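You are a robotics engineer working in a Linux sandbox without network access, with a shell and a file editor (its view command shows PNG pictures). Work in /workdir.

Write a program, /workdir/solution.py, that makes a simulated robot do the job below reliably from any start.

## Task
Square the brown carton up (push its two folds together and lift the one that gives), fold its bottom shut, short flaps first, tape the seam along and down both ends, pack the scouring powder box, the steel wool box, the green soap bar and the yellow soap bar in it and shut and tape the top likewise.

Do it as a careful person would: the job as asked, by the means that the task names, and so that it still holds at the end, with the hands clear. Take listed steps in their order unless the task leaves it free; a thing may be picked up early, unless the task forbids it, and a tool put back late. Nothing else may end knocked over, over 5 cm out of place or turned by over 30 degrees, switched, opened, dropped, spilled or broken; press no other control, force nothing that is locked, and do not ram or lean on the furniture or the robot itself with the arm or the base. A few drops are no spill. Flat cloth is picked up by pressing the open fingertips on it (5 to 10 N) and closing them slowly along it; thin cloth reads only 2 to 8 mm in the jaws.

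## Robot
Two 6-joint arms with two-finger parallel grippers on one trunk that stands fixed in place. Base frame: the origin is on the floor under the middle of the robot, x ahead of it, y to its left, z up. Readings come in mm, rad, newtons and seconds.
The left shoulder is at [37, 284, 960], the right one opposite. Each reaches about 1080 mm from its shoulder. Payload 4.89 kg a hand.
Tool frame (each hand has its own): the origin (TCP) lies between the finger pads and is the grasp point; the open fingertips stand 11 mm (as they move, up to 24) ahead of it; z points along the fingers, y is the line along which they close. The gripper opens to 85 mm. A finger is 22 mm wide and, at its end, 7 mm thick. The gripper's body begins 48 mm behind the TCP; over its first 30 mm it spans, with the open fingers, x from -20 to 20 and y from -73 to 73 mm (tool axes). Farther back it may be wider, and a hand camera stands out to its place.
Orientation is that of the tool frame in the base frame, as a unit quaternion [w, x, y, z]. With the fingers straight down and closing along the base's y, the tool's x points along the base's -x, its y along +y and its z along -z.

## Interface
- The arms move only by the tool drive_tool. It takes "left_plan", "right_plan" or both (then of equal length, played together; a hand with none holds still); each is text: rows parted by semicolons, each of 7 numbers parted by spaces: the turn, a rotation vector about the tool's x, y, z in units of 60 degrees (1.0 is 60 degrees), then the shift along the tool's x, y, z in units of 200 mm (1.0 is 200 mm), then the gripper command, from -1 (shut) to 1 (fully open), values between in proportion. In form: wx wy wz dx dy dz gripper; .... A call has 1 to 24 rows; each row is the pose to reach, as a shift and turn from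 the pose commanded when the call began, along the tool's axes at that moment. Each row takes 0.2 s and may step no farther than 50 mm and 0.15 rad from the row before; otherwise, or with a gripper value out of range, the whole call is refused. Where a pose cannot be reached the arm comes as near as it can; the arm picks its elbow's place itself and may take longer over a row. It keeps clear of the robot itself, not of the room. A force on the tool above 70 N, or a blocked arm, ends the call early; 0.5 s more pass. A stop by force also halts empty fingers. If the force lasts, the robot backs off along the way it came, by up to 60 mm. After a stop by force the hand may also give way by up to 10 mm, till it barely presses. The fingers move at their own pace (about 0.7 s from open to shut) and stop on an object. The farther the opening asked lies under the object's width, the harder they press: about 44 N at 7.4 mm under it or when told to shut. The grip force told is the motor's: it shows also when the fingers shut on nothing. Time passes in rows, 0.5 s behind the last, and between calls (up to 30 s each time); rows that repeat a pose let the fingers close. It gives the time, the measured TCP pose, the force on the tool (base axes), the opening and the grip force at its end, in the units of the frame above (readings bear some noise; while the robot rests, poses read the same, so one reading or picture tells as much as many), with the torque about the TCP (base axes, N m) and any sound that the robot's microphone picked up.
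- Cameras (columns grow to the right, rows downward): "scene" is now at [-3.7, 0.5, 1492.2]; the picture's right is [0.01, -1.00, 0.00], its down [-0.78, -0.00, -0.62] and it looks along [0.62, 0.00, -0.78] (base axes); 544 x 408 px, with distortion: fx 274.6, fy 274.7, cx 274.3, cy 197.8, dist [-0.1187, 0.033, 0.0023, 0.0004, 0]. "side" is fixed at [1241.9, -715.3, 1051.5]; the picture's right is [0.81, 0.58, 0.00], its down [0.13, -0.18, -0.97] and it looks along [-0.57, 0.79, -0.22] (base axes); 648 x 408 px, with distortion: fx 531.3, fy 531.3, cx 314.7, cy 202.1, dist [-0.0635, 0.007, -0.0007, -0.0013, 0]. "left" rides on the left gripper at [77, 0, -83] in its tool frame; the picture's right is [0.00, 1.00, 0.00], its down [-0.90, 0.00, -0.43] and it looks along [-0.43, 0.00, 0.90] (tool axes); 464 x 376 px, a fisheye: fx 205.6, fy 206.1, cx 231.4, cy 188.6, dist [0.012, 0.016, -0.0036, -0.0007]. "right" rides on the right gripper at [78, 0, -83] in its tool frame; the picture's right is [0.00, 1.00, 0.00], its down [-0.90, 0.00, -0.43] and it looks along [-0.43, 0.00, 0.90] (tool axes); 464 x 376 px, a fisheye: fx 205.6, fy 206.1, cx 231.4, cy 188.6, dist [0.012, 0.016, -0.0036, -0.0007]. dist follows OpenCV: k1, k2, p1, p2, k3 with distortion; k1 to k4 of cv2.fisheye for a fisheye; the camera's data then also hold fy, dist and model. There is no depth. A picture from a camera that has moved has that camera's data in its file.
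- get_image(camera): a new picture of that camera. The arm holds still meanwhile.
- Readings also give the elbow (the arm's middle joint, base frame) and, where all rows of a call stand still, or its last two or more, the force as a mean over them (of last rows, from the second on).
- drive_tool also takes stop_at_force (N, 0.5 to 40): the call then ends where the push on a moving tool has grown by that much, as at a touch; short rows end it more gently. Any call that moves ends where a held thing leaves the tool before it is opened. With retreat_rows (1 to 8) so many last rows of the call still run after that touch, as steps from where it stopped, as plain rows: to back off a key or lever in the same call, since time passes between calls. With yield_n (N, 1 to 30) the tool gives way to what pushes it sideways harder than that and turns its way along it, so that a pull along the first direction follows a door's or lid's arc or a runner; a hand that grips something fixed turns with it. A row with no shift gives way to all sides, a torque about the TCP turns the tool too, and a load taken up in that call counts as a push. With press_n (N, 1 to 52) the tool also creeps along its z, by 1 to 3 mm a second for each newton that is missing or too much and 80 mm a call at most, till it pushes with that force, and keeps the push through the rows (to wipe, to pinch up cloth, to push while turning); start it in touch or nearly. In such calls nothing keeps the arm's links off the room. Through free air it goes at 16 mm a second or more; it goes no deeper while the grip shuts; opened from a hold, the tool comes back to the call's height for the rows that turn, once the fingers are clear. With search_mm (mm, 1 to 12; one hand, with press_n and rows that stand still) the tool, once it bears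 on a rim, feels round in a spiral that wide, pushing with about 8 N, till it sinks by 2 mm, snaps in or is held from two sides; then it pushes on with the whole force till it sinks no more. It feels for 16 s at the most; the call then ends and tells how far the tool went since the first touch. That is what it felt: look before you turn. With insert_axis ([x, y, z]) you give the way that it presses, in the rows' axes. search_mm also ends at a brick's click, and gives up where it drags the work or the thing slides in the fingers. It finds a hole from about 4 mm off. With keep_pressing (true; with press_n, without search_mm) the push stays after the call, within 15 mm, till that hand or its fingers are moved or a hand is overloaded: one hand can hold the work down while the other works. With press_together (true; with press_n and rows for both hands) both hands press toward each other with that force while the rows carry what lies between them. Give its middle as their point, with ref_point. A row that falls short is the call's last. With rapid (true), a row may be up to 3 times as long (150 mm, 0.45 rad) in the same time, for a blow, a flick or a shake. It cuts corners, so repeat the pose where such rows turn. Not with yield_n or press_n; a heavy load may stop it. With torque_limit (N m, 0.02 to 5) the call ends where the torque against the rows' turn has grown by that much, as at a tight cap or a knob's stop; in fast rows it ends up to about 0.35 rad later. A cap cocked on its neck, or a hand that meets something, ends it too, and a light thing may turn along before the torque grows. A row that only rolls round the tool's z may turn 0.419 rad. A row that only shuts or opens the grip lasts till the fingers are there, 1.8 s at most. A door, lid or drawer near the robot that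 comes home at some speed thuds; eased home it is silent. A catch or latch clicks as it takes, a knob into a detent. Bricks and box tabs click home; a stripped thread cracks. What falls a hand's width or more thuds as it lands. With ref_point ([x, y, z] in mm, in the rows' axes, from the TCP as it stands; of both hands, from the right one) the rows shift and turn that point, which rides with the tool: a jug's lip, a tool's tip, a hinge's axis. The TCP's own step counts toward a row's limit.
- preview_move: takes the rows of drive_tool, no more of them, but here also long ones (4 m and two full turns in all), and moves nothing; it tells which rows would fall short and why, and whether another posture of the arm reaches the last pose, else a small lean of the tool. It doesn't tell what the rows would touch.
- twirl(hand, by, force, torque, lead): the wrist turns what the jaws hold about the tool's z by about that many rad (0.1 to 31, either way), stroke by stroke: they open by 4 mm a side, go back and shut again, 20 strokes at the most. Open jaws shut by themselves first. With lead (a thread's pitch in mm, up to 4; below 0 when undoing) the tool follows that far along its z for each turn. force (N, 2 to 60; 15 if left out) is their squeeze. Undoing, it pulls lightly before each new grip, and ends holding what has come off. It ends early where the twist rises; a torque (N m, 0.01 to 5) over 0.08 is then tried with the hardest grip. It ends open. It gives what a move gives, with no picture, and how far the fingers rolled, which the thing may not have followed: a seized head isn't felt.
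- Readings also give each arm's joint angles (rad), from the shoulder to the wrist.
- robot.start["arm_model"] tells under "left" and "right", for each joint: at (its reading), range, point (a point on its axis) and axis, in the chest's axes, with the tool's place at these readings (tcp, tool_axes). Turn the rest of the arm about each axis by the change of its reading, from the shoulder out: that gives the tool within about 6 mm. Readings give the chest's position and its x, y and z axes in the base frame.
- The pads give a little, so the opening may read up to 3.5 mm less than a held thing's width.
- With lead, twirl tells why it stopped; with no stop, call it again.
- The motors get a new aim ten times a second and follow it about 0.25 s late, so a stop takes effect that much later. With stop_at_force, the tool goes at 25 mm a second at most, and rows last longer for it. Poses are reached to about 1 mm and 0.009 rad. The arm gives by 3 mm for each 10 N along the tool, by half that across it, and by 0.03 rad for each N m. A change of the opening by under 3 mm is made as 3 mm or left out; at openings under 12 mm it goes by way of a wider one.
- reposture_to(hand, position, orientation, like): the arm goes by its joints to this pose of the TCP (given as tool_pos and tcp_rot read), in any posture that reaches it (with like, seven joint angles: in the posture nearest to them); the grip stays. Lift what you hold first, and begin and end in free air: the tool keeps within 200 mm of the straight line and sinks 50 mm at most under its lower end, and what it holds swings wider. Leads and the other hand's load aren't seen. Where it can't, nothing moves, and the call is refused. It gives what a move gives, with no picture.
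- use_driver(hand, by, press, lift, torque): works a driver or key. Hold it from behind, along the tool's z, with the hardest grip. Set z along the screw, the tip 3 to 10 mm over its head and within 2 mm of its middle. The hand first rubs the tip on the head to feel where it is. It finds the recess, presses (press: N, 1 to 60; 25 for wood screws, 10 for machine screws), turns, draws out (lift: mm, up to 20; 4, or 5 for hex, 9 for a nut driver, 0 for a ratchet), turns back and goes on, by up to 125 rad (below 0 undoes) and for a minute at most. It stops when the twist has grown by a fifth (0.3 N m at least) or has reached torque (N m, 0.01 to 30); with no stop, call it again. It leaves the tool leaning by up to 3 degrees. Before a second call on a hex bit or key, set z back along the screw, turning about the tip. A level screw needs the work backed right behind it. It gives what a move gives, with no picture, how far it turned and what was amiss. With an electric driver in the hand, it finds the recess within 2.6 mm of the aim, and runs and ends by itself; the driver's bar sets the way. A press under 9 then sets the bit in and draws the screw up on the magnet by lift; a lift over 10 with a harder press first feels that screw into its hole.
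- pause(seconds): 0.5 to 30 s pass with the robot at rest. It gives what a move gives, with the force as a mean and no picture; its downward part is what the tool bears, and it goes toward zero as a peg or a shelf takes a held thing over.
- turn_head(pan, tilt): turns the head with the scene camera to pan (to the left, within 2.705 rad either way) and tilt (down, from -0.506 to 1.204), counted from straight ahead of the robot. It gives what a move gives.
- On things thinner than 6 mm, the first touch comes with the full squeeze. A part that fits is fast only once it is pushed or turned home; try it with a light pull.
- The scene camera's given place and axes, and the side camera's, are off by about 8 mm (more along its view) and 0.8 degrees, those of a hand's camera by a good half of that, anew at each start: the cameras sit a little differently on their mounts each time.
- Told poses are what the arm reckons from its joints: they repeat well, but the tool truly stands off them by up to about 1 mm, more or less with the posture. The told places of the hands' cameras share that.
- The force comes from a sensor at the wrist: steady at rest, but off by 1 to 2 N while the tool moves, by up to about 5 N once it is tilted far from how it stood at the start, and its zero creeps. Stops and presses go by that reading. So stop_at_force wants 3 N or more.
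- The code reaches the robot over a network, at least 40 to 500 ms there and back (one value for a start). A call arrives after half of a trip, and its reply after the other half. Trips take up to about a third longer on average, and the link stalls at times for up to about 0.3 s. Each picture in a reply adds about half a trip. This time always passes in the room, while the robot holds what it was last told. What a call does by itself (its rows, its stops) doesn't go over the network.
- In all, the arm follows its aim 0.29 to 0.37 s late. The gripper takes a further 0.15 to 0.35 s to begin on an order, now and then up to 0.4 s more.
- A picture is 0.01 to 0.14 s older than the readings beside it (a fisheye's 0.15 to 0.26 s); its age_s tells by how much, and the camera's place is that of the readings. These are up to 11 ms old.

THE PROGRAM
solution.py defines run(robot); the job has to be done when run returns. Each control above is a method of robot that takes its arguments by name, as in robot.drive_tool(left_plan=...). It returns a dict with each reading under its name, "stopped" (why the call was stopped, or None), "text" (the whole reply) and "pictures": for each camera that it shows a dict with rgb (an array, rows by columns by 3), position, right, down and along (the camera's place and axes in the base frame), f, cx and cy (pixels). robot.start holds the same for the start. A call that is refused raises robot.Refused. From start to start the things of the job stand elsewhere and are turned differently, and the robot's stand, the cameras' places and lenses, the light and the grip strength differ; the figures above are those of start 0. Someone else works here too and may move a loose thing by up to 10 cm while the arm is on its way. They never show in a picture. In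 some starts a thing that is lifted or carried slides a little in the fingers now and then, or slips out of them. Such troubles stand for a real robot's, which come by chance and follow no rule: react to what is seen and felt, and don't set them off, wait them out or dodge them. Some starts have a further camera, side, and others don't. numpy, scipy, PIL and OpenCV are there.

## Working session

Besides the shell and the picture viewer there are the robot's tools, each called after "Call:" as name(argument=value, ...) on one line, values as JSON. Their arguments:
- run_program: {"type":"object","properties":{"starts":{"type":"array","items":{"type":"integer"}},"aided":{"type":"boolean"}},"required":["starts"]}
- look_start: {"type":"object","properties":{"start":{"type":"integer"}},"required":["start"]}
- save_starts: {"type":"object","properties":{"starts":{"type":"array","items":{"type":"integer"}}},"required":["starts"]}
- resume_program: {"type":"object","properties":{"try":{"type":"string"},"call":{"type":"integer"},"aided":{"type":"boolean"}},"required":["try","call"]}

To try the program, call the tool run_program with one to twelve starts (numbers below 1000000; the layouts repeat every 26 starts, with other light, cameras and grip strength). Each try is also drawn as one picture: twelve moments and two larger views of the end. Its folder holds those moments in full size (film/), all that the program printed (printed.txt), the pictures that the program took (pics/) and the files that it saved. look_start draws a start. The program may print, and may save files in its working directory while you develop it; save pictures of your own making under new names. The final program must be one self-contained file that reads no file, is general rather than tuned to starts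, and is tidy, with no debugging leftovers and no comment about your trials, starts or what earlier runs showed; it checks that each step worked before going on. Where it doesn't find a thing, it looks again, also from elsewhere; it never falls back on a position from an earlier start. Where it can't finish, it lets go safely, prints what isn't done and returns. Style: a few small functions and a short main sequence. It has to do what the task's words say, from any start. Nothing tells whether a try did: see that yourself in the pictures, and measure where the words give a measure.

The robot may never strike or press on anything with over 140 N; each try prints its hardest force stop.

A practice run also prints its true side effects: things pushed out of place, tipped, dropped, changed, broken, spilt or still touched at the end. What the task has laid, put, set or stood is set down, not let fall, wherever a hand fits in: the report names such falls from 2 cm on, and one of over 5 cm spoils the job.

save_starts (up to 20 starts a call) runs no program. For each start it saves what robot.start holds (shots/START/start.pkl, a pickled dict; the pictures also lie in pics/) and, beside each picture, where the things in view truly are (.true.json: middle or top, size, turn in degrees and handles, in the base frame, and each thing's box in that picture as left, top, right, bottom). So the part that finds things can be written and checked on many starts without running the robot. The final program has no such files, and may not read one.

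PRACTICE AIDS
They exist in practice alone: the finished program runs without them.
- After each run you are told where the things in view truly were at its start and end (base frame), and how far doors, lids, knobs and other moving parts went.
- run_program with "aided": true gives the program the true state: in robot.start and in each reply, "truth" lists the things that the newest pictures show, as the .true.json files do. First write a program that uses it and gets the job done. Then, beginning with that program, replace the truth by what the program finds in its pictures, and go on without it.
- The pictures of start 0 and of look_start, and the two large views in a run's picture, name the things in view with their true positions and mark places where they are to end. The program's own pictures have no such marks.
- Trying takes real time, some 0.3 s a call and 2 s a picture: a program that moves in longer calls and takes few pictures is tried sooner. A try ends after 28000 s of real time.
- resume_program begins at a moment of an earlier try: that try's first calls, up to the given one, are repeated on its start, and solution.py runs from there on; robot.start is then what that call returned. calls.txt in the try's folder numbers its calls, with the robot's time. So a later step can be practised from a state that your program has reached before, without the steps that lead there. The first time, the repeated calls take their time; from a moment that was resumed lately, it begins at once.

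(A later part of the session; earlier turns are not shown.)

```bash
cd /workdir && cat src/d_arm.py src/e_bot.py src/f_poses.py
```

```text
# ---------------------------------------------------------------- the arms' shape and reach

L, R = 'left', 'right'
OTHER = {L: R, R: L}
MIRROR = {L: np.array([1, -1, 1]), R: np.ones(3)}
SHOULDER = np.array([60, -420, 960])
UPPER_ARM, FOREARM, WRIST_ASIDE, WRIST_ON, HAND = 425, 392, 134, 100, 242
JOINT_RANGE = np.array([[-1.2, -1.0, 0.0, -1.1, 0.15, -3.05], [1.6, 1.9, 2.8, 4.7, 2.9, 3.05]])
HAND_CAMERA = np.array([77, 0, -83])
PARKED = {L: pose((440, 330, 1090), (0.45, -0.3, -0.85), -X), R: pose((470, -420, 1090), (0.45, 0.3, -0.85), -X)}


def ahead(opening):
    """How far the fingertips stand ahead of the TCP."""
    return np.interp(opening, [0, 20, 40, 60, 85], [24, 23.5, 21.3, 18, 11])


def arm_plane(swing):
    zero = 0 * swing
    return np.stack([np.cos(swing), np.sin(swing), zero], -1), np.stack([-np.sin(swing), np.cos(swing), zero], -1)


def joints_for(side, T):
    """Joint angles for tool poses, and the slack in reach and joint range (below 0: not reachable)."""
    x, z, place = (T[..., :3, i] * MIRROR[side] for i in (0, 2, 3))
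    wrist = place - HAND * z - SHOULDER
    radius = np.maximum(norm(wrist[..., :2], axis=-1), WRIST_ASIDE)
    swing = np.arctan2(wrist[..., 1], wrist[..., 0]) - np.arcsin(WRIST_ASIDE / radius)
    out, aside = arm_plane(swing)
    link = unit(np.cross(z, aside))
    end = wrist - WRIST_ON * link - WRIST_ASIDE * aside
    bend = np.arccos(np.clip((dot(end, end) - UPPER_ARM ** 2 - FOREARM ** 2) / (2 * UPPER_ARM * FOREARM), -1, 1))
    lift = np.arctan2(dot(end, out), end[..., 2]) - np.angle(UPPER_ARM + FOREARM * np.exp(1j * bend))
    nod = (lift + bend + np.arctan2(link[..., 2], dot(link, out)) + 1.33) % (2 * np.pi) - 1.33
    roll = np.arctan2(dot(np.cross(x, link), z), -dot(link, x))
    joints = np.stack([swing, lift, bend, nod, np.arccos(np.clip(dot(z, aside), -1, 1)), roll], -1)
    in_range = np.minimum(joints - JOINT_RANGE[0], JOINT_RANGE[1] - joints).min(-1)
    return joints, np.min([UPPER_ARM + FOREARM - 1 - norm(end, axis=-1), 200 * in_range, radius - 200], 0)


def in_reach(side, T):
    """A tool pose, leaned toward the shoulder by the few degrees that the arm may need to reach it."""
    axis = np.cross(Z, SHOULDER * MIRROR[side] - T[:3, 3])
    leaned = np.array([turn(axis, angle, T[:3, 3]) @ T for angle in range(15)])
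    return leaned[np.argmax(joints_for(side, leaned)[1] > 0)]


def links(side, joints):
    """Tool poses for joint angles, and the centres of the spheres that cover the arm."""
    swing, lift, bend, nod, tilt, roll = np.moveaxis(joints[..., None], -2, 0)
    out, aside = arm_plane(swing[..., 0])
    upper, fore, link = (np.sin(a) * out + np.cos(a) * Z for a in (lift, lift + bend, lift + bend - nod + np.pi / 2))
    elbow = SHOULDER + UPPER_ARM * upper
    end = elbow + FOREARM * fore
    z = np.cross(aside, link) * np.sin(tilt) + aside * np.cos(tilt)
    x = -link * np.cos(roll) - np.cross(z, link) * np.sin(roll)
    x, z, place = (v * MIRROR[side] for v in (x, z, end + WRIST_ASIDE * aside + WRIST_ON * link + HAND * z))
    T = np.zeros(x.shape[:-1] + (4, 4)) + np.eye(4)
    T[..., :3, :] = np.stack([x, np.cross(z, x), z, place], -1)
    centres = ([elbow + 145 * aside - d * upper for d in (0, 90, 180)] + [end - d * fore for d in range(65, 400, 65)]
               + [end + d * aside for d in (-10, 55)] + [end + WRIST_ASIDE * aside + d * link for d in (-15, 45)])
    return T, np.stack(centres, -2) * MIRROR[side]


ARM_RADII = [75, 60, 55, 45, 45, 45, 45, 55, 62, 50, 45, 50, 45]


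def hand_spheres(opening):
    """Rows of x, y, z and radius in the tool frame: first the fingers, then the body, the wrist and the camera."""
    half, tip = opening / 2, ahead(opening)
    finger = [(6, half + 4, tip - 5, 5), (-6, half + 4, tip - 5, 5), (0, half + 6, tip - 24, 10),
              (0, half + 14, tip - 48, 15), (0, 48 + half / 5, -60, 18), (0, 20, -66, 22)]
    return np.array([(x, y * s, z, r) for x, y, z, r in finger for s in (1, -1)]
                    + [(0, 0, z, 43) for z in (-110, -155, -200)]
                    + [(0, 0, -255, 50), (85, 0, -92, 27), (55, 0, -118, 18), (-48, 0, -107, 25)])


def body(side, joints, opening, load=()):
    """Centres and radii of the spheres that cover an arm, its hand and what that holds."""
    T, arm = links(side, joints)
    hand = np.vstack([hand_spheres(opening), *load])
    centres = hand[:, :3] @ np.swapaxes(T[..., :3, :3], -1, -2) + T[..., None, :3, 3]
    return np.concatenate([centres, arm], -2), np.r_[hand[:, 3], ARM_RADII]


def clearance(spheres, solids):
    """The least distance from spheres to solids, each given as frame, low corner, high corner."""
    least = np.inf
    for frame, low, high in solids:
        local = at(inv(frame), spheres[0])
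        beyond = np.maximum(np.subtract(low, local), local - high)
        least = np.minimum(least, norm(np.maximum(beyond, 0), axis=-1) + np.minimum(beyond.max(-1), 0) - spheres[1])
    return least.min(-1)


def separation(one, other):
    """The least distance between the arms, less the berth that the robot gives their thick parts."""
    radii = [radius + 14 * (radius > 44) for _, radius in (one, other)]
    squares = dot(one[0], one[0])[..., None] + dot(other[0], other[0])[..., None, :]
    distances = np.sqrt(abs(squares - 2 * one[0] @ np.swapaxes(other[0], -1, -2)))
    return (distances - radii[0][:, None] - radii[1]).min((-1, -2))


def polyline(corners, steps):
    shares = np.linspace(0, 1, steps + 1)[1:, None]
    points = corners[..., :-1, None, :] + shares * np.diff(corners, axis=-2)[..., None, :]
    return points.reshape(corners.shape[:-2] + (-1, corners.shape[-1]))


def route(start, goal, room):
    """Joint angles that lead from start to goal such that room(joints), the clearance, stays ample; or None."""
    ends = room(np.array([start, goal]))
    lever = np.array([700, 700, 500, 300, 300, 120])

    def corners(detours):
        via = detours[:, :12].reshape(-1, 2, 6) + detours[:, None, 12:18]
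        via += [start, goal] + np.clip(detours[:, 18:, None], 0, 1) * [goal - start, start - goal]
        return np.concatenate([via[:, :1] * 0 + start, via, via[:, :1] * 0 + goal], 1)

    def lack(path):
        wanted = [min(e, 35) + norm((path - q) * lever, axis=-1) / 6 for e, q in zip(ends, (start, goal))]
        return np.maximum(np.minimum(np.minimum(*wanted), 35) - room(path), 0).max(-1)

    def merit(detours):
        way = corners(detours)
        return -norm(np.diff(way, axis=1) * lever, axis=-1).sum(1) - 40 * lack(polyline(way, 12))

    straight = np.r_[np.zeros(18), 0.3, 0.3]
    for wide, rounds in ((0, 0), (0.12, 8), (0.3, 14), (0.5, 20)):
        detour = search(merit, straight, [wide / 2] * 12 + [wide] * 6 + [0.3] * 2, rounds)[1] if wide else straight
        path = polyline(corners(detour[None])[0], 40)
        if lack(path) < 5 or wide and room(path).min() > min(12, ends.min() - 3):
            return path
    return None


# ---------------------------------------------------------------- driving the robot


class Trouble(Exception):
    """A step did not work."""


Load = collections.namedtuple('Load', 'name frame grasp spheres')


def tool_pose(reply, side):
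    T = shift(reply[side + '_tool_pos'])
    T[:3, :3] = Rotation.from_quat(np.roll(reply[side + '_tcp_rot'], -1)).as_matrix()
    return T


class Bot:
    """The robot, with the poses last commanded and what is known of the things round it."""

    def __init__(self, robot):
        self.robot, self.reply = robot, robot.start
        self.aim = {side: self.tool(side) for side in (L, R)}
        self.opening = {side: min(85, self.width(side)) for side in (L, R)}
        self.loads = {}
        self.corrections = dict.fromkeys((L, R, 'scene'), (0, 0, 0))
        self.idle, self.holding_down = {L, R}, set()
        self.solids = {}
        self.note('robot', np.eye(4))
        self.sounds, self.gun_home, self.failures = '', None, 0
        self.table = 740  # the usual height of a table, till it is felt

    def tool(self, side):
        return tool_pose(self.reply, side)

    def width(self, side):
        return self.reply[side + '_gripper_width']

    def squeezes(self, side):
        return self.reply[side + '_gripper_force'] > 3

    def force(self, side):
        return np.array(self.reply[side + '_wrist_force'])

    def look(self, camera):
        return Picture(self.robot.get_image(camera=camera)['pictures'][camera], self.corrections[camera])

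    def drive(self, rows, **options):
        """Plays a list of poses for each hand that moves. After a stop, a hand that holds flaps presses anew."""
        def text(side, T):
            step = inv(self.aim[side]) @ T
            numbers = (*rotvec(step) / np.radians(60), *step[:3, 3] / 200, self.opening[side] / 42.5 - 1)
            return ' '.join(f'{n:.5f}' for n in numbers)

        plans = {side + '_plan': '; '.join(text(side, T) for T in poses) for side, poses in rows.items()}
        try:
            self.reply = self.robot.drive_tool(**plans, **options)
        except self.robot.Refused as refusal:
            raise Trouble(f'a move was refused ({refusal})') from refusal
        self.sounds += self.reply.get('heard', '')
        stopped = self.reply['stopped'] or ''
        arrived = all(close(self.tool(side), poses[-1], 10, 5) for side, poses in rows.items())
        if not stopped and not arrived and any('out of reach' in key for key in self.reply):
            stopped = 'a pose is out of reach'
        pressing_rows = {side: [self.aim[side]] for side in self.holding_down - set(rows)}
        for side in (L, R):
            self.aim[side] = self.tool(side) if stopped else rows.get(side, [self.aim[side]])[-1]
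        if stopped and pressing_rows:
            self.drive(pressing_rows)
        return stopped

    def move(self, paths, openings=(), pace=45, hold=0, **options):
        """Takes hands together through their poses, at pace mm a row. Tells whether a touch ended it."""
        self.opening.update(openings)
        self.idle -= set(paths)
        paths = {side: [self.aim[side]] + [in_reach(side, T) for T in np.reshape(path, (-1, 4, 4))]
                 for side, path in paths.items()}
        rows = {side: [] for side in paths}
        for legs in zip(*(zip(path, path[1:]) for path in paths.values())):
            count = 1 + int(np.max([np.divide(gap(*leg), (pace, min(8.2, pace / 3))) for leg in legs]))
            for side, leg in zip(paths, legs):
                rows[side] += [between(*leg, (i + 1) / count) for i in range(count)]
        rows = {side: poses + poses[-1:] * hold for side, poses in rows.items()}
        while any(rows.values()):
            stopped, done = self.drive({side: poses[:24] for side, poses in rows.items()}, **options), 24
            self.check_loads(stopped)
            if 'as much as was asked' in stopped:
                return True
            if 'held thing left' in stopped:
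                done = int(stopped.split()[3]) - 1
            elif stopped:
                raise Trouble(stopped)
            rows = {side: poses[done:] for side, poses in rows.items()}
        return False

    def check_loads(self, stopped):
        for side, load in list(self.loads.items()):
            empty = self.width(side) < 10 or not self.squeezes(side)
            if empty or 'held thing left' in stopped and side + ' hand' in stopped:
                del self.loads[side]
                self.note(load.name, shift((self.aim[side] - load.frame @ load.grasp)[:3, 3] * (1, 1, 0)) @ load.frame)
                raise Trouble(f'the {load.name} slipped out of the hand')

    def grip(self, side, opening):
        self.move({side: self.aim[side]}, {side: min(opening, 85)}, hold=2)
        return self.width(side)

    def back_off(self, *sides, by=60):
        self.move({side: self.aim[side] @ shift(0, 0, -by) for side in sides})
        self.idle |= set(sides)

    def rise(self, side, by=60):
        self.move({side: shift(by * Z) @ self.aim[side]})

    def note(self, name, frame, boxes=None):
        """Keeps where a thing is, and the boxes that cover it."""
        self.solids[name] = [(frame, low, high) for low, high in boxes or COVERS[name]]
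        return frame

    def frame(self, name):
        return self.solids[name][0][0]

    def free_hands(self):
        return [side for side in (L, R) if side not in self.holding_down and side not in self.loads]

    def obstacles(self, *without):
        return [solid for name, parts in self.solids.items() if name not in without for solid in parts]

    def joints(self, side):
        return joints_for(side, self.aim[side])[0]

    def spheres(self, side, joints=None):
        load = self.loads[side].spheres if side in self.loads else ()
        return body(side, self.joints(side) if joints is None else joints, self.opening[side], load)

    def room(self, side, joints):
        """The clearance of an arm at these joint angles from all things and from the other arm."""
        spheres = self.spheres(side, joints)
        return np.minimum(clearance(spheres, self.obstacles()), separation(spheres, self.spheres(OTHER[side])))

    def travel(self, side, goal, opening=None):
        """Takes a hand through free air to a pose. An idle arm that is in its way is parked first."""
        other = OTHER[side]
        if opening is not None:
            self.opening[side] = opening
        end, slack = joints_for(side, in_reach(side, goal))
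        if other in self.idle and separation(self.spheres(side, np.linspace(self.joints(side), end, 9)),
                                             self.spheres(other)).min() < 30:
            self.idle -= {side}
            self.park(other)
        path = route(self.joints(side), end, lambda joints: self.room(side, joints)) if slack > -8 else None
        if path is None:
            raise Trouble(f'there is no free way for the {side} arm')
        poses, kept = links(side, path)[0], [self.aim[side]]
        for T, after in zip(poses, poses[1:]):
            if not close(kept[-1], after, 45, 8.2):
                kept.append(T)
        self.move({side: kept[1:] + [goal]})

    def park(self, *sides):
        for side in sides:
            if not close(self.aim[side], PARKED[side], 5, 5):
                self.travel(side, PARKED[side])


# ---------------------------------------------------------------- how the hands stand in each step
#
# A stance is a tool pose with an opening. A beat holds the stances of the hands at one moment.
# Squaring is told in the frame of fold A: the folds A, B and C lie at x = 0, 220 and 370.
# Folding and taping are told in the frame of the rim: between the long flaps' creases, x along the seam.

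GRASP = shift(-42, -19, 29) @ turn(Y, -30) @ pose((0, 0, 0), -Z, X)


def gun_load(grasp):
    """The spheres that cover the gun, in the frame of the tool that holds it."""
    return np.c_[at(inv(grasp), [(36, 7, 29), (120, -40, 29), (-90, -19, 29), (-135, -19, 29)]), [58, 40, 22, 22]]


def leaning(toward, angle):
    """Where the fingers point when the hand leans toward a side."""
    return -Z * cosd(angle) - toward * sind(angle)


def tips_on(place, normal, z, x, opening):
    """The stance in which both fingertips just touch a surface."""
    T = pose(place, z, x)
    return shift(11 * abs(T[:3, 0] @ normal) * normal) @ T @ shift(0, 0, -ahead(opening)), opening


def pressing(place, toward, lean, opening):
    return tips_on(place, Z, leaning(toward, lean), toward, opening)


def behind_fold(lean, off=0):
    return pose((-3 - off, 0, 1.5 + 22 * sind(lean)), leaning(-X, lean), -X) @ shift(11, 0, -ahead(40)), 40


def against_fold(x, z, lean=0):
    return pose((x, 0, z), leaning(-X, lean), X) @ shift(11, 0, 10 - ahead(40)), 40


def lifting_fold(angle, ease=0):
    """Follows fold C when the end wall has risen by an angle, pushing it toward fold A."""
    fold = np.array([220 + 150 * cosd(angle), 150 * sind(angle)])
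    x, z = fold + unit(fold) * (ease + np.interp(angle, [7, 12, 20, 40, 90], [-19, -13, -8, -3, 3]))
    return against_fold(x, z + np.interp(angle, [30, 90], [4.5, -0.5]), np.degrees(np.arctan2(*fold[::-1])) - 3)


def pushing_wall(angle):
    reach, rise = (150, -4) if angle < 90 else (135, 14 - 4 * cosd(angle))
    return against_fold(220 + reach * cosd(angle) + 4 * sind(angle), reach * sind(angle) + rise,
                        np.interp(angle, [35, 70], [-25, 0]))


def pinning_flap(y=-110, z=4):
    return pressing((150, y, z), -Y, 42, 40)


def on_flap(outward, angle, reach):
    """A point of the outer face of the flap on one side, and that face's normal."""
    crease = outward * (112, 77, 0) - 4 * abs(outward[0]) * Z
    normal = outward * cosd(angle) + Z * sind(angle)
    return crease + reach * (Z * cosd(angle) - outward * sind(angle)) + 2 * normal, normal


def folding(outward, angle, reach, opening):
    return tips_on(*on_flap(outward, angle, reach), leaning(outward, 35), outward, opening)


def hooking_flap(angle, reach):
    """The open hand hooks the far short flap with the inside of a finger."""
    T = pose(on_flap(X, angle, reach)[0], leaning(X, np.interp(angle, [0, 60], [10, 0])), -Y)
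    return shift(-22 * Y) @ T @ shift(0, 42.5, -ahead(85)), 85


def folding_short_flaps(angle):
    return {L: folding(-X, angle + 0.1 * max(angle - 50, 0), 47, 60), R: hooking_flap(angle, 40)}


def spanning_flaps(z=-2):
    return pressing((0, -22, z), -Y, 0, 85)


def pinching_flap(angle):
    return turn(X, angle, (0, 77, 0)) @ pose((-97, 77, 55), leaning(-X, 55), -X), 40


def straddling_seam(z=2):
    return pressing((-65, 0, z), -X, 20, 75)


def beside_seam(z=2):
    return pressing((0, 52, z), Y, 40, 60)


def rolling(x, z, pitch):
    """The gun stands over the seam with its roller's axis at x, z and its head pitched down."""
    return pose((x, 0, z), -Y, (cosd(pitch), 0, -sind(pitch))) @ shift(-ROLLER) @ GRASP, 0


def hugging(normal, aside, swing, cone):
    """Both fingertips on a wall, in the carton's own frame; the hand lies on a cone round the wall's normal."""
    z = -normal * cosd(cone) + (Z * cosd(swing) + np.cross(normal, Z) * sind(swing)) * sind(cone)
    return tips_on(normal * OUTSIDE + aside * abs(np.cross(normal, Z)), normal, z, normal, 40)


HUGS = {tuple(normal): np.array([[hugging(normal, aside, swing, cone)[0] for swing in range(0, 360, 12)
                                  for cone in (35, 48, 60, 68)] for aside in (-35, 0, 35)])
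        for normal in (X, -X, Y, -Y)}
FLAT_TOUCHES = [pressing((220, 0, 13), toward, lean, 85) for toward in (X, -X) for lean in (0, 15, 30)]
GUN_TOUCHES = [pressing(HUB + out * toward, toward, lean, opening)
               for out, opening in ((10, 55), (18, 46), (23, 38), (27, 32), (31, 26))
               for toward in (at(turn(Z, angle), X) for angle in range(40, 200, 10)) for lean in (30, 40, 48, 55)]
ROLL_GRASPS = np.array([level(x, 7 - 40 * edge, 27, lean) @ pose((0, 0, 0), edge * Y, twist * X) for edge in (1, -1)
                        for x in (18, 36, 54) for lean in range(-40, 41, 20) for twist in (1, -1)])
PLATE_GRASPS = np.array([shift(-33, -7, 1) @ turn(X, cant) @ turn(Y, lean) @ pose(-4 * Z, Z, twist * X)
                         for cant in (-12, 0, 12) for lean in range(-30, 46, 15) for twist in (1, -1)])
SQUARING = ([{L: behind_fold(0), R: against_fold(385, 12)}, {L: behind_fold(27), R: lifting_fold(86)}]
            + [{L: pinning_flap(-160, 25), R: pushing_wall(15)}]
            + [{L: pinning_flap(), R: pushing_wall(angle)} for angle in (30, 80, 135)])
FOLDING = ([{**folding_short_flaps(-25), R: hooking_flap(-10, 70)}, folding_short_flaps(-25), folding_short_flaps(90)]
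           + [{L: stance, R: spanning_flaps()}
              for stance in (pinching_flap(0), pinching_flap(55), folding(Y, 10, 55, 60))]
           + [{L: folding(Y, 90, 55, 60), R: stance} for stance in (spanning_flaps(100), folding(-Y, -25, 55, 40))]
           + [{L: straddling_seam(60), R: folding(-Y, 90, 55, 40)}])
TAPING = ([{L: straddling_seam(), R: rolling(*place)} for place in ((140, -55, 93), (126, 20, 93), (60, 12, 90))]
          + [{L: beside_seam(), R: rolling(*place)}
             for place in ((0, 12, 75), (-132, 3, 30), (-122, -55, 25), (-170, -40, 54))])
```

```bash
cd /workdir && cat src/g_plan.py src/h_look.py src/i_square.py
```

```text
# ---------------------------------------------------------------- choosing places and holds


def least(margins):
    """A soft minimum, so that the second tightest margin counts too."""
    return -12 * np.logaddexp.reduce(np.array(margins) / -12)


def ease(bot, side, poses, opening, without=(), load=()):
    """The spare reach and room, in mm, for an array of tool poses. Only the fingers may come down to table and tray."""
    joints, margin = joints_for(side, poses)
    near = margin > -30
    centres, radii = body(side, joints[near], opening, load)
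    margin[near] = least([margin[near], clearance((centres, radii), bot.obstacles('table', 'tray', *without)),
                          clearance((centres[:, 8:], radii[8:]), bot.solids['table'] + bot.solids['tray'])])
    return margin


def ease_along(bot, side, poses, opening, without=()):
    """The same for ways of the tool; the first axis of poses runs along them."""
    jerk = abs(np.diff(joints_for(side, poses)[0], axis=0)).max((0, -1))
    return np.minimum(ease(bot, side, poses, opening, without).min(0), 200 * (1.4 - jerk))


def beat_margins(bot, frames, beats, without=()):
    margins = []
    for beat in beats:
        stances = [(side, frames @ T, width, () if width else gun_load(GRASP)) for side, (T, width) in beat.items()]
        margins += [ease(bot, side, poses, opening, without, load) for side, poses, opening, load in stances]
        margins.append(separation(*(body(side, joints_for(side, poses)[0], opening, load)
                                    for side, poses, opening, load in stances)) + 10)
    return margins


def stand_margins(bot, frames, faces, footing, without):
    """How far a thing's faces keep from other things, and how far its footing lies within the table."""
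    def placed(frames, points):
        return points @ np.swapaxes(frames[:, :3, :3], 1, 2) + frames[:, None, :3, 3]

    edges = edge_points(faces, point_counts(faces, 14))[0]
    feet = placed(inv(bot.frame('table')) @ frames, footing)
    pillars = [(frame, low - 100 * Z, high + 100 * Z) for frame, low, high in bot.obstacles('table', *without)]
    return [clearance((placed(frames, edges), 0), pillars), (np.divide(TABLE, 2) - abs(feet))[..., :2].min((1, 2))]


def passage_margin(bot, name, goals, faces):
    """How far a thing keeps from the others while it is slid to each of the goals."""
    ways = np.array([between(bot.frame(name), goal, share) for goal in goals for share in (0.25, 0.5, 0.75)])
    return stand_margins(bot, ways, faces, faces[0], [name])[0].reshape(-1, 3).min(1)


def best_place(bot, margins, guess):
    """The level frame near a guess that leaves the widest margins; the guess itself if that is nearly as good."""
    def merit(rows):
        return least(margins(levels(rows, bot.table))) - norm((rows - row) * (1, 1, 3), axis=1) / 40

    row = np.array([*guess[:2, 3], yaw_of(guess)])
    highest, best = search(merit, row, (60, 60, 30), 9, 300)
    return levels([best if highest > merit(row[None])[0] + 4 else row], bot.table)[0]


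def squaring_place(bot):
    def margins(frames):
        return (beat_margins(bot, frames, SQUARING, ['flat carton'])
                + stand_margins(bot, frames, outline, plate((0, -115, 0), 200 * X, 180 * Y), ['flat carton'])
                + [passage_margin(bot, 'flat carton', frames, outline[:1]) + 20])

    outline = [plate((0, -127, 4), 370 * X, 254 * Y), plate((-25, -30, 4), 432 * X, 60 * Y)]
    return best_place(bot, margins, bot.frame('flat carton'))


def working_place(bot, rim):
    """Where the carton can be shut and taped, its rim being at a height."""
    def margins(frames):
        return (beat_margins(bot, frames @ shift(rim * Z), FOLDING + TAPING, ['carton', 'gun'])
                + stand_margins(bot, frames, [rectangle(228, 158, 4)], rectangle(228, 158), ['carton']))

    return best_place(bot, margins, level(*bot.frame('carton')[:3, 3], -25))


def best_touch(bot, name, way, touches):
    """The hand and the stance with which a thing can be slid along a way; a wide stance steers it best."""
    def margins(side):
        room = clearance(body(side, joints_for(side, poses)[0], 60), bot.obstacles(name, 'table', 'tray')).min(0)
        return np.minimum(ease_along(bot, side, poses, 60, [name]), room - 16)

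    poses, sides = np.array(way)[:, None] @ [T for T, _ in touches], bot.free_hands()
    merits = np.interp([margins(side) for side in sides], [-300, -2, 12, 100], [-900, 0, 4, 6])
    merits += [opening for _, opening in touches]
    hand, touch = divmod(merits.argmax(), len(touches))
    return sides[hand], touches[touch]


def grasp_margins(bot, frames):
    return [ease(bot, R, frames @ shift(up * Z) @ GRASP, 50, ['gun']) for up in (0, 40)]


def gun_margins(bot, side, poses, frames):
    """How well the gun lies in frames: free, within the right hand's grasp, and with room for a hand's poses at it."""
    room, footing = stand_margins(bot, frames, block(*COVERS['gun'][0]) + HANDLE, rectangle(160, 60), ['gun'])
    return [*(np.maximum(margin, margin / 4) for margin in grasp_margins(bot, frames)),
            *(ease(bot, side, frames @ T, 55, ['gun']) for T in poses), room - 25, footing]


def gun_place(bot):
    """Where the right hand can take the gun up: where it lies, or else a place that it can be slid to."""
    start = bot.frame('gun')
    side, (touch, opening) = best_touch(bot, 'gun', [start, start], GUN_TOUCHES)
    if np.min(grasp_margins(bot, start[None])) > 3:
        return start
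    if opening < 40:  # a narrow touch at the rim of the roll can only pull it straight
        return start @ shift(-35 * unit(touch[:3, 2] * (1, 1, 0)))
    return best_place(bot, functools.partial(gun_margins, bot, side, [touch]), start)


def laying_place(bot, poses):
    """Where the right hand can lay a fallen gun down by going through poses."""
    margins = functools.partial(gun_margins, bot, R, poses)
    places = np.array([best_place(bot, margins, bot.gun_home @ turn(Z, yaw)) for yaw in range(0, 360, 90)])
    return places[least(margins(places)).argmax()]


def carry_way(start, goal, extent, table, steps):
    return [rested(between(start, goal, share), extent, table + 10) for share in np.linspace(0, 1, steps)]


def hug_margins(bot, side, wall, frames, extent, judge):
    """How well an arm takes each hug of a wall, with its hand's body clear of the carton."""
    hugs, hand = HUGS[tuple(wall)], hand_spheres(40)[8:]
    own = clearance((hand[:, :3] @ np.swapaxes(hugs[..., :3, :3], 2, 3) + hugs[..., None, :3, 3], hand[:, 3]),
                    [(np.eye(4), *extent)])
    return np.minimum(judge(bot, side, np.array(frames)[:, None, None] @ hugs, 40, ['carton']), own + 15)


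def best_hug(bot, start, goal, extent):
    """The best way for both hands to carry the carton between them: its margin and each hand's wall and pose."""
    way, options = np.array(carry_way(start, goal, extent, bot.table, 5)), [(-1000, None)]
    passage = stand_margins(bot, way[1:-1], block(*extent), np.eye(3), ['carton'])[0].min()
    for normal in (X, -X, Y, -Y):
        if (abs(way[:, 2, :3] @ normal) < 0.3).all() and (way[:, 1, :3] @ normal > 0).all():
            walls = {L: normal, R: -normal}
            margins = {side: hug_margins(bot, side, wall, [start @ shift(25 * wall), *way, goal @ shift(25 * wall)],
                                         extent, ease_along) for side, wall in walls.items()}
            for i in range(3):
                hugs = {side: (wall, HUGS[tuple(wall)][i, margins[side][i].argmax()]) for side, wall in walls.items()}
                options.append((min(passage, *(margins[side][i].max() for side in walls)), hugs))
    return max(options, key=first)


def likely_carries(bot, stops, extent):
    """For each pair of resting frames, the margin of the best hug that suits both."""
    table = np.full((len(stops),) * 2, -1000.0)
    for normal in (X, -X, Y, -Y):
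        apt = np.flatnonzero((abs(stops[:, 2, :3] @ normal) < 0.3) & (stops[:, 1, :3] @ normal > 0.2))
        hands = [hug_margins(bot, side, wall, stops[apt] @ shift(15 * wall), extent, ease)
                 for side, wall in ((L, normal), (R, -normal))]
        for i, left, right in zip(apt, *hands):
            shared = np.minimum(np.minimum(left, hands[0]).max(2), np.minimum(right, hands[1]).max(2))
            table[i, apt] = np.maximum(table[i, apt], shared.max(1))
    return np.where(np.einsum('aij,bij->ab', stops[:, :3, :3], stops[:, :3, :3]) > 0.5, table, -1000)


def carry_plan(bot, start, goal, extent):
    """The frames in which to set the carton down on its way to the goal, that one included."""
    sides = [turn(X, angle) for angle in (0, 90, 180, 270)] + [turn(Y, angle) for angle in (90, 270)]
    rows = np.random.default_rng(0).normal([*(start + goal)[:2, 3] / 2, 0], (50, 50, 360), (900, 3))
    stops = np.array([rested(T @ sides[i % 6], extent, bot.table) for i, T in enumerate(levels(rows, 0))])
    free = np.min(stand_margins(bot, stops, block(*extent), np.vstack(block(*SHUT_BOX)), ['carton']), 0) > 15
    stops = np.array([start, goal, goal @ turn(Z, 180), *stops[free]])
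    margins, tried = likely_carries(bot, stops, extent), set()
    while True:
        widths, paths, plans = margins[0], [[0, i] for i in range(len(stops))], []
        for carries in range(1, 5):
            plans += [(min(widths[end], 20) - 5 * carries, paths[end]) for end in (1, 2)]
            onward = np.minimum(widths[:, None], margins)
            widths, paths = onward.max(0), [paths[a] + [b] for b, a in enumerate(onward.argmax(0))]
        path = max(plans)[1]
        untried = set(zip(path, path[1:])) - tried
        if not untried:
            return list(stops[path[1:]])
        for a, b in untried:
            margins[a, b] = min(margins[a, b], best_hug(bot, stops[a], stops[b], extent)[0])
        tried |= untried


# ---------------------------------------------------------------- looking

FINDERS = {'tray': (find_tray, 0.4), 'flat carton': (find_flat_carton, 0.45), 'gun': (find_gun, 0.5),
           **{name: (functools.partial(find_good, name), 0.5) for name in GOODS}}


def look_at(bot, side, target, distance, swing, slant=30):
    """A picture of a target by a hand's camera, at a slant and swung round by an angle from its shoulder's side."""
    if side not in bot.free_hands():
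        return bot.look(side)
    home = unit((SHOULDER * MIRROR[side] - target) * (1, 1, 0))
    options = np.array(list(itertools.product(range(-60, 61, 20), range(-5, 56, 10), (0, 60, 120))))
    sights = [(leaning(at(turn(Z, swing + round_by), home), lean), distance + more) for round_by, lean, more in options]
    poses = [pose(target - far * sight, sight, home) for sight, far in sights] @ turn(Y, 13) @ shift(-HAND_CAMERA)
    joints, slack = joints_for(side, poses)
    margins = np.minimum(np.minimum(slack, bot.room(side, joints)), 45)
    bot.travel(side, poses[np.argmax(margins - abs(options - (0, slant, 0)) @ (0.1, 0.2, 0.1))],
               None if side in bot.loads else 85)
    bot.idle.add(side)
    return bot.look(side)


def views(bot, sides, target, distance):
    """Gives ever more pictures of a target, taken from elsewhere, and the share of the usual score that will do."""
    pictures = []
    for swing, share in ((0, 1), (35, 0.8), (-35, 0.7)):
        pictures += [look_at(bot, side, target, distance + 2 * abs(swing), swing) for side in sides]
        yield pictures, share


def middle(bot, name):
    frame, low, high = bot.solids[name][0]
    return at(frame, np.add(low, high) / 2)


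def locate(bot, names, distance):
    """Finds things anew, round the places where they were last."""
    target = middle(bot, names[0])
    side = min(bot.free_hands(), key=lambda s: norm(bot.aim[s][:3, 3] - target) + norm(SHOULDER * MIRROR[s] - target))
    for pictures, share in views(bot, [side], target, distance):
        found = {name: FINDERS[name][0](pictures, bot.table, middle(bot, name), 200) for name in names}
        for name, (score, frame) in found.items():
            if score > share * FINDERS[name][1]:
                bot.note(name, frame)
        names = [name for name in names if bot.frame(name) is not found[name][1]]
        if not names:
            return
    raise Trouble(f'the {names[0]} is not to be seen')


def confirm(bot, name, side):
    """Looks from where a hand is whether a thing still lies where it was found."""
    find, needed = FINDERS[name]
    score, frame = find([bot.look(side)], bot.table, middle(bot, name), 150)
    moved = gap(bot.frame(name), frame)[0] > 22
    if score > needed and not moved:
        bot.note(name, frame)
    elif bot.failures < 2 and (moved or score < needed / 2):
        raise Trouble(f'the {name} is no longer where it was')


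def locate_carton(bot, corners=(90,), doubt=2):
    """Finds the erected carton anew; gives the angle at its fold A, for which guesses and a doubt are given."""
    guess, *extent = bot.solids['carton'][0]
    for pictures, share in views(bot, (L, R), middle(bot, 'carton'), 400):
        score, frame, found = max((find_carton(pictures, bot.table, guess, extent, corner, (wide, doubt))
                                   for wide in (8, 45) for corner in corners), key=first)
        if score > share * 0.5:
            outline = np.vstack(carton_faces(np.eye(4), extent, found))
            bot.note('carton', frame, [extent, (outline.min(0), outline.max(0))])
            return found
    raise Trouble('the carton is not to be seen')


def feel_table(bot):
    """The height of the table, felt at a bare place."""
    places = at(bot.frame('table'), list(itertools.product(range(-560, 300, 30), range(-360, 130, 30), [0])))
    poses = np.array([pressing(place, -X, 15, 20)[0] for place in places])
    margins = np.array([np.minimum(ease(bot, side, poses, 20), clearance((places[:, None], 0), bot.obstacles('table')))
                        for side in (L, R)])
    hand, best = divmod(margins.argmax(), len(places))
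    side = (L, R)[hand]
    bot.travel(side, shift(40 * Z) @ poses[best], 20)
    if not bot.move({side: shift(-40 * Z) @ poses[best]}, stop_at_force=4):
        raise Trouble('the table is not to be felt')
    height = bot.table + bot.aim[side][2, 3] - poses[best, 2, 3]
    bot.rise(side)
    bot.park(side)
    return height


def map_table(bot, pictures):
    table = find_table(pictures, bot.table)[1]
    leaflet = find_leaflet(pictures, table)[1]
    if table[:3, 1] @ leaflet[:3, 1] < 0:
        table = table @ turn(Z, 180)
    bot.note('clutter, wall and shelf', bot.note('table', table))
    bot.note('leaflet', leaflet @ turn(X, -25))
    for name, (find, _) in FINDERS.items():
        near = (middle(bot, 'tray'), 150) if name in GOODS else (table[:3, 3], 600)
        bot.note(name, find(pictures[:1] if name == 'gun' else pictures, bot.table, *near)[1])


def survey(bot):
    bot.move({side: shift((1090 - bot.aim[side][2, 3]) * Z) @ bot.aim[side] for side in (L, R)})
    bot.move(PARKED)
    bot.robot.turn_head(pan=0, tilt=0.8)
    for side in (L, R):
        sights = [(Picture(bot.robot.start['pictures'][side]), tool_pose(bot.robot.start, side)),
                  (bot.look(side), bot.tool(side))]
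        bot.corrections[side] = max((camera_correction(*sight) for sight in sights), key=first)[1]
    pictures = [bot.look(camera) for camera in ('scene', L, R)]
    map_table(bot, pictures)
    bot.table = feel_table(bot)
    map_table(bot, pictures)
    locate(bot, ['tray', *GOODS], 330)


# ---------------------------------------------------------------- sliding things, squaring and turning the carton


def take_stances(bot, frame, beat, up=0):
    """Takes the hands of a beat through free air to their stances, or to places above them."""
    for side, (T, opening) in beat.items():
        bot.travel(side, shift(up * Z) @ frame @ T, opening)


def play(bot, frame, beats, **options):
    """Takes the hands through beats that are told in a frame."""
    return bot.move({side: [frame @ beat[side][0] for beat in beats] for side in beats[0]}, **options)


def play_freely(bot, frame, beats, force=6):
    """The same where the hands are to meet nothing that resists with a force."""
    play(bot, frame, beats, stop_at_force=force)
    if not all(close(bot.aim[side], frame @ T, 4, 10) for side, (T, _) in beats[-1].items()):
        raise Trouble('a hand met something where it should move freely')


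def press_down(bot, side, within, depth):
    """Lowers a hand till it touches, and then by a depth more."""
    if not bot.move({side: shift(-within * Z) @ bot.aim[side]}, stop_at_force=4):
        raise Trouble(f'the {side} hand found nothing to press on')
    bot.move({side: shift(-depth * Z) @ bot.aim[side]})


def slide(bot, name, goal, touches):
    """Slides a thing over the table to a goal under two fingertips."""
    way = [between(bot.frame(name), goal, share) for share in np.linspace(0, 1, 5)]
    side, (touch, opening) = best_touch(bot, name, way, touches)
    take_stances(bot, way[0], {side: (touch, opening)}, up=15)
    press_down(bot, side, 35, 5)
    depth = shift((bot.aim[side] - way[0] @ touch)[2, 3] * Z)
    bot.move({side: [depth @ frame @ touch for frame in way]}, pace=15)
    bot.rise(side, 20)
    bot.idle.add(side)
    bot.note(name, goal)


def lay_carton_ready(bot):
    locate(bot, ['flat carton'], 400)
    goal = squaring_place(bot)
    for _ in range(4):
        if close(bot.frame('flat carton'), goal, 10, 3):
            return
        slide(bot, 'flat carton', goal, FLAT_TOUCHES)
        locate(bot, ['flat carton'], 400)
    raise Trouble('the flat carton does not slide to its place')


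def open_carton(bot):
    """Pushes the two folds together and lifts the one that gives."""
    lay_carton_ready(bot)
    frame, push = bot.frame('flat carton'), 25 + 5 * bot.failures
    start = {L: behind_fold(0, 9), R: against_fold(385, 11.5)}
    take_stances(bot, frame, start, up=22)
    play_freely(bot, frame, [start])
    play(bot, frame, [{L: behind_fold(0)}])
    if not play(bot, frame, [{R: against_fold(350, 11.5)}], stop_at_force=5):
        raise Trouble('the fingers missed the folds')
    felt = frame @ shift(((inv(frame) @ bot.aim[R])[0, 3] - 381) * X)
    play(bot, felt, [{R: against_fold(370 - by, z)} for by, z in ((6, 12), (12, 23), (push, 23))], pace=3, hold=2)
    angles = (12, 16, 20, 25, 30, 40, 50, 60, 70, 78, 86)
    bot.move({L: [frame @ behind_fold(np.interp(angle, [40, 82], [0, 27]))[0] for angle in angles],
              R: [felt @ lifting_fold(angle)[0] for angle in angles]}, pace=20)
    play(bot, felt, [{R: lifting_fold(angle, ease)} for angle, ease in ((78, 8), (58, 25), (35, 35))], pace=30)
    bot.back_off(L, R)
    del bot.solids['flat carton']
    bot.note('carton', frame @ shift(180, 0, 79) @ LYING, [TUBE])


def measure_corner(bot):
    """The angle at fold A of the opened carton, and that fold's frame."""
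    corner = locate_carton(bot, (6, 30, 85), 12)
    frame = shift((bot.table - bot.frame('carton')[2, 3]) * Z) @ bot.frame('carton') @ inv(LYING)
    frame = frame @ shift((-110 - 77 * cosd(corner)) * X)
    if corner < 15:
        del bot.solids['carton']
        bot.note('flat carton', frame)
        raise Trouble('the carton still lies flat')
    return corner, frame


def overbend_walls(bot, corner, frame):
    """Pins a flap and leans the walls well past upright, since they spring back."""
    take_stances(bot, frame, {L: pinning_flap(-160, 25)})
    take_stances(bot, frame @ shift(25 * X), {R: pushing_wall(corner)})
    play(bot, frame, [{L: pinning_flap(y, 10)} for y in (-145, -110)], pace=15)
    press_down(bot, L, 20, 6)
    for start in (corner, 80, 80):
        play(bot, frame, [{R: pushing_wall(angle)} for angle in np.linspace(start, 137, 15)], hold=9)
        play(bot, frame, [{R: pushing_wall(angle)} for angle in (130, 120, 110, 103, *range(98, 73, -2))])
    bot.back_off(L, R)
    bot.note('carton', frame @ shift(110, 0, 79) @ LYING, [TUBE])


def square_carton(bot):
    if 'flat carton' in bot.solids:
        open_carton(bot)
    for _ in range(3):
        corner, frame = measure_corner(bot)
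        if corner > 86 - bot.failures:
            return
        overbend_walls(bot, corner, frame)
    raise Trouble('the carton does not stay square')


def carry_carton(bot, goal):
    """Takes the carton between the fingertips of both hands and sets it down in another frame."""
    def hands(frames, out):
        return {side: [frame @ shift(out * wall) @ T for frame in frames] for side, (wall, T) in hugs.items()}

    start, *extent = bot.solids['carton'][0]
    margin, hugs = best_hug(bot, start, goal, extent)
    if margin < -10:
        raise Trouble('the hands cannot take the carton between them')
    for side, (T,) in hands([start], 25).items():
        bot.travel(side, T, 40)
    free = bot.force(L) - bot.force(R)
    bot.move(hands([start], -2.5), pace=6, hold=2)
    if (bot.force(L) - bot.force(R) - free) @ start[:3, :3] @ hugs[L][0] < 5:
        raise Trouble('the carton is not between the hands')
    bot.move(hands(carry_way(start, goal, extent, bot.table, 10), -2.5), pace=20)
    bot.move(hands([goal], -2.5), pace=4, hold=1)
    bot.move(hands([goal], 25), pace=8)
    bot.note('carton', goal, [extent])


def stand_carton(bot, attitude, rim):
    """Brings the carton to where it can be shut and taped, turned as given, its rim at a height."""
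    locate_carton(bot)
    extent = bot.solids['carton'][0][1:]
    goal = rested(working_place(bot, rim) @ attitude, extent, bot.table)
    for stop in carry_plan(bot, bot.frame('carton'), goal, extent):
        carry_carton(bot, stop)
        locate_carton(bot)
        if not close(bot.frame('carton'), stop, 20, 8):
            raise Trouble('the carton did not come to stand where it was set')
```

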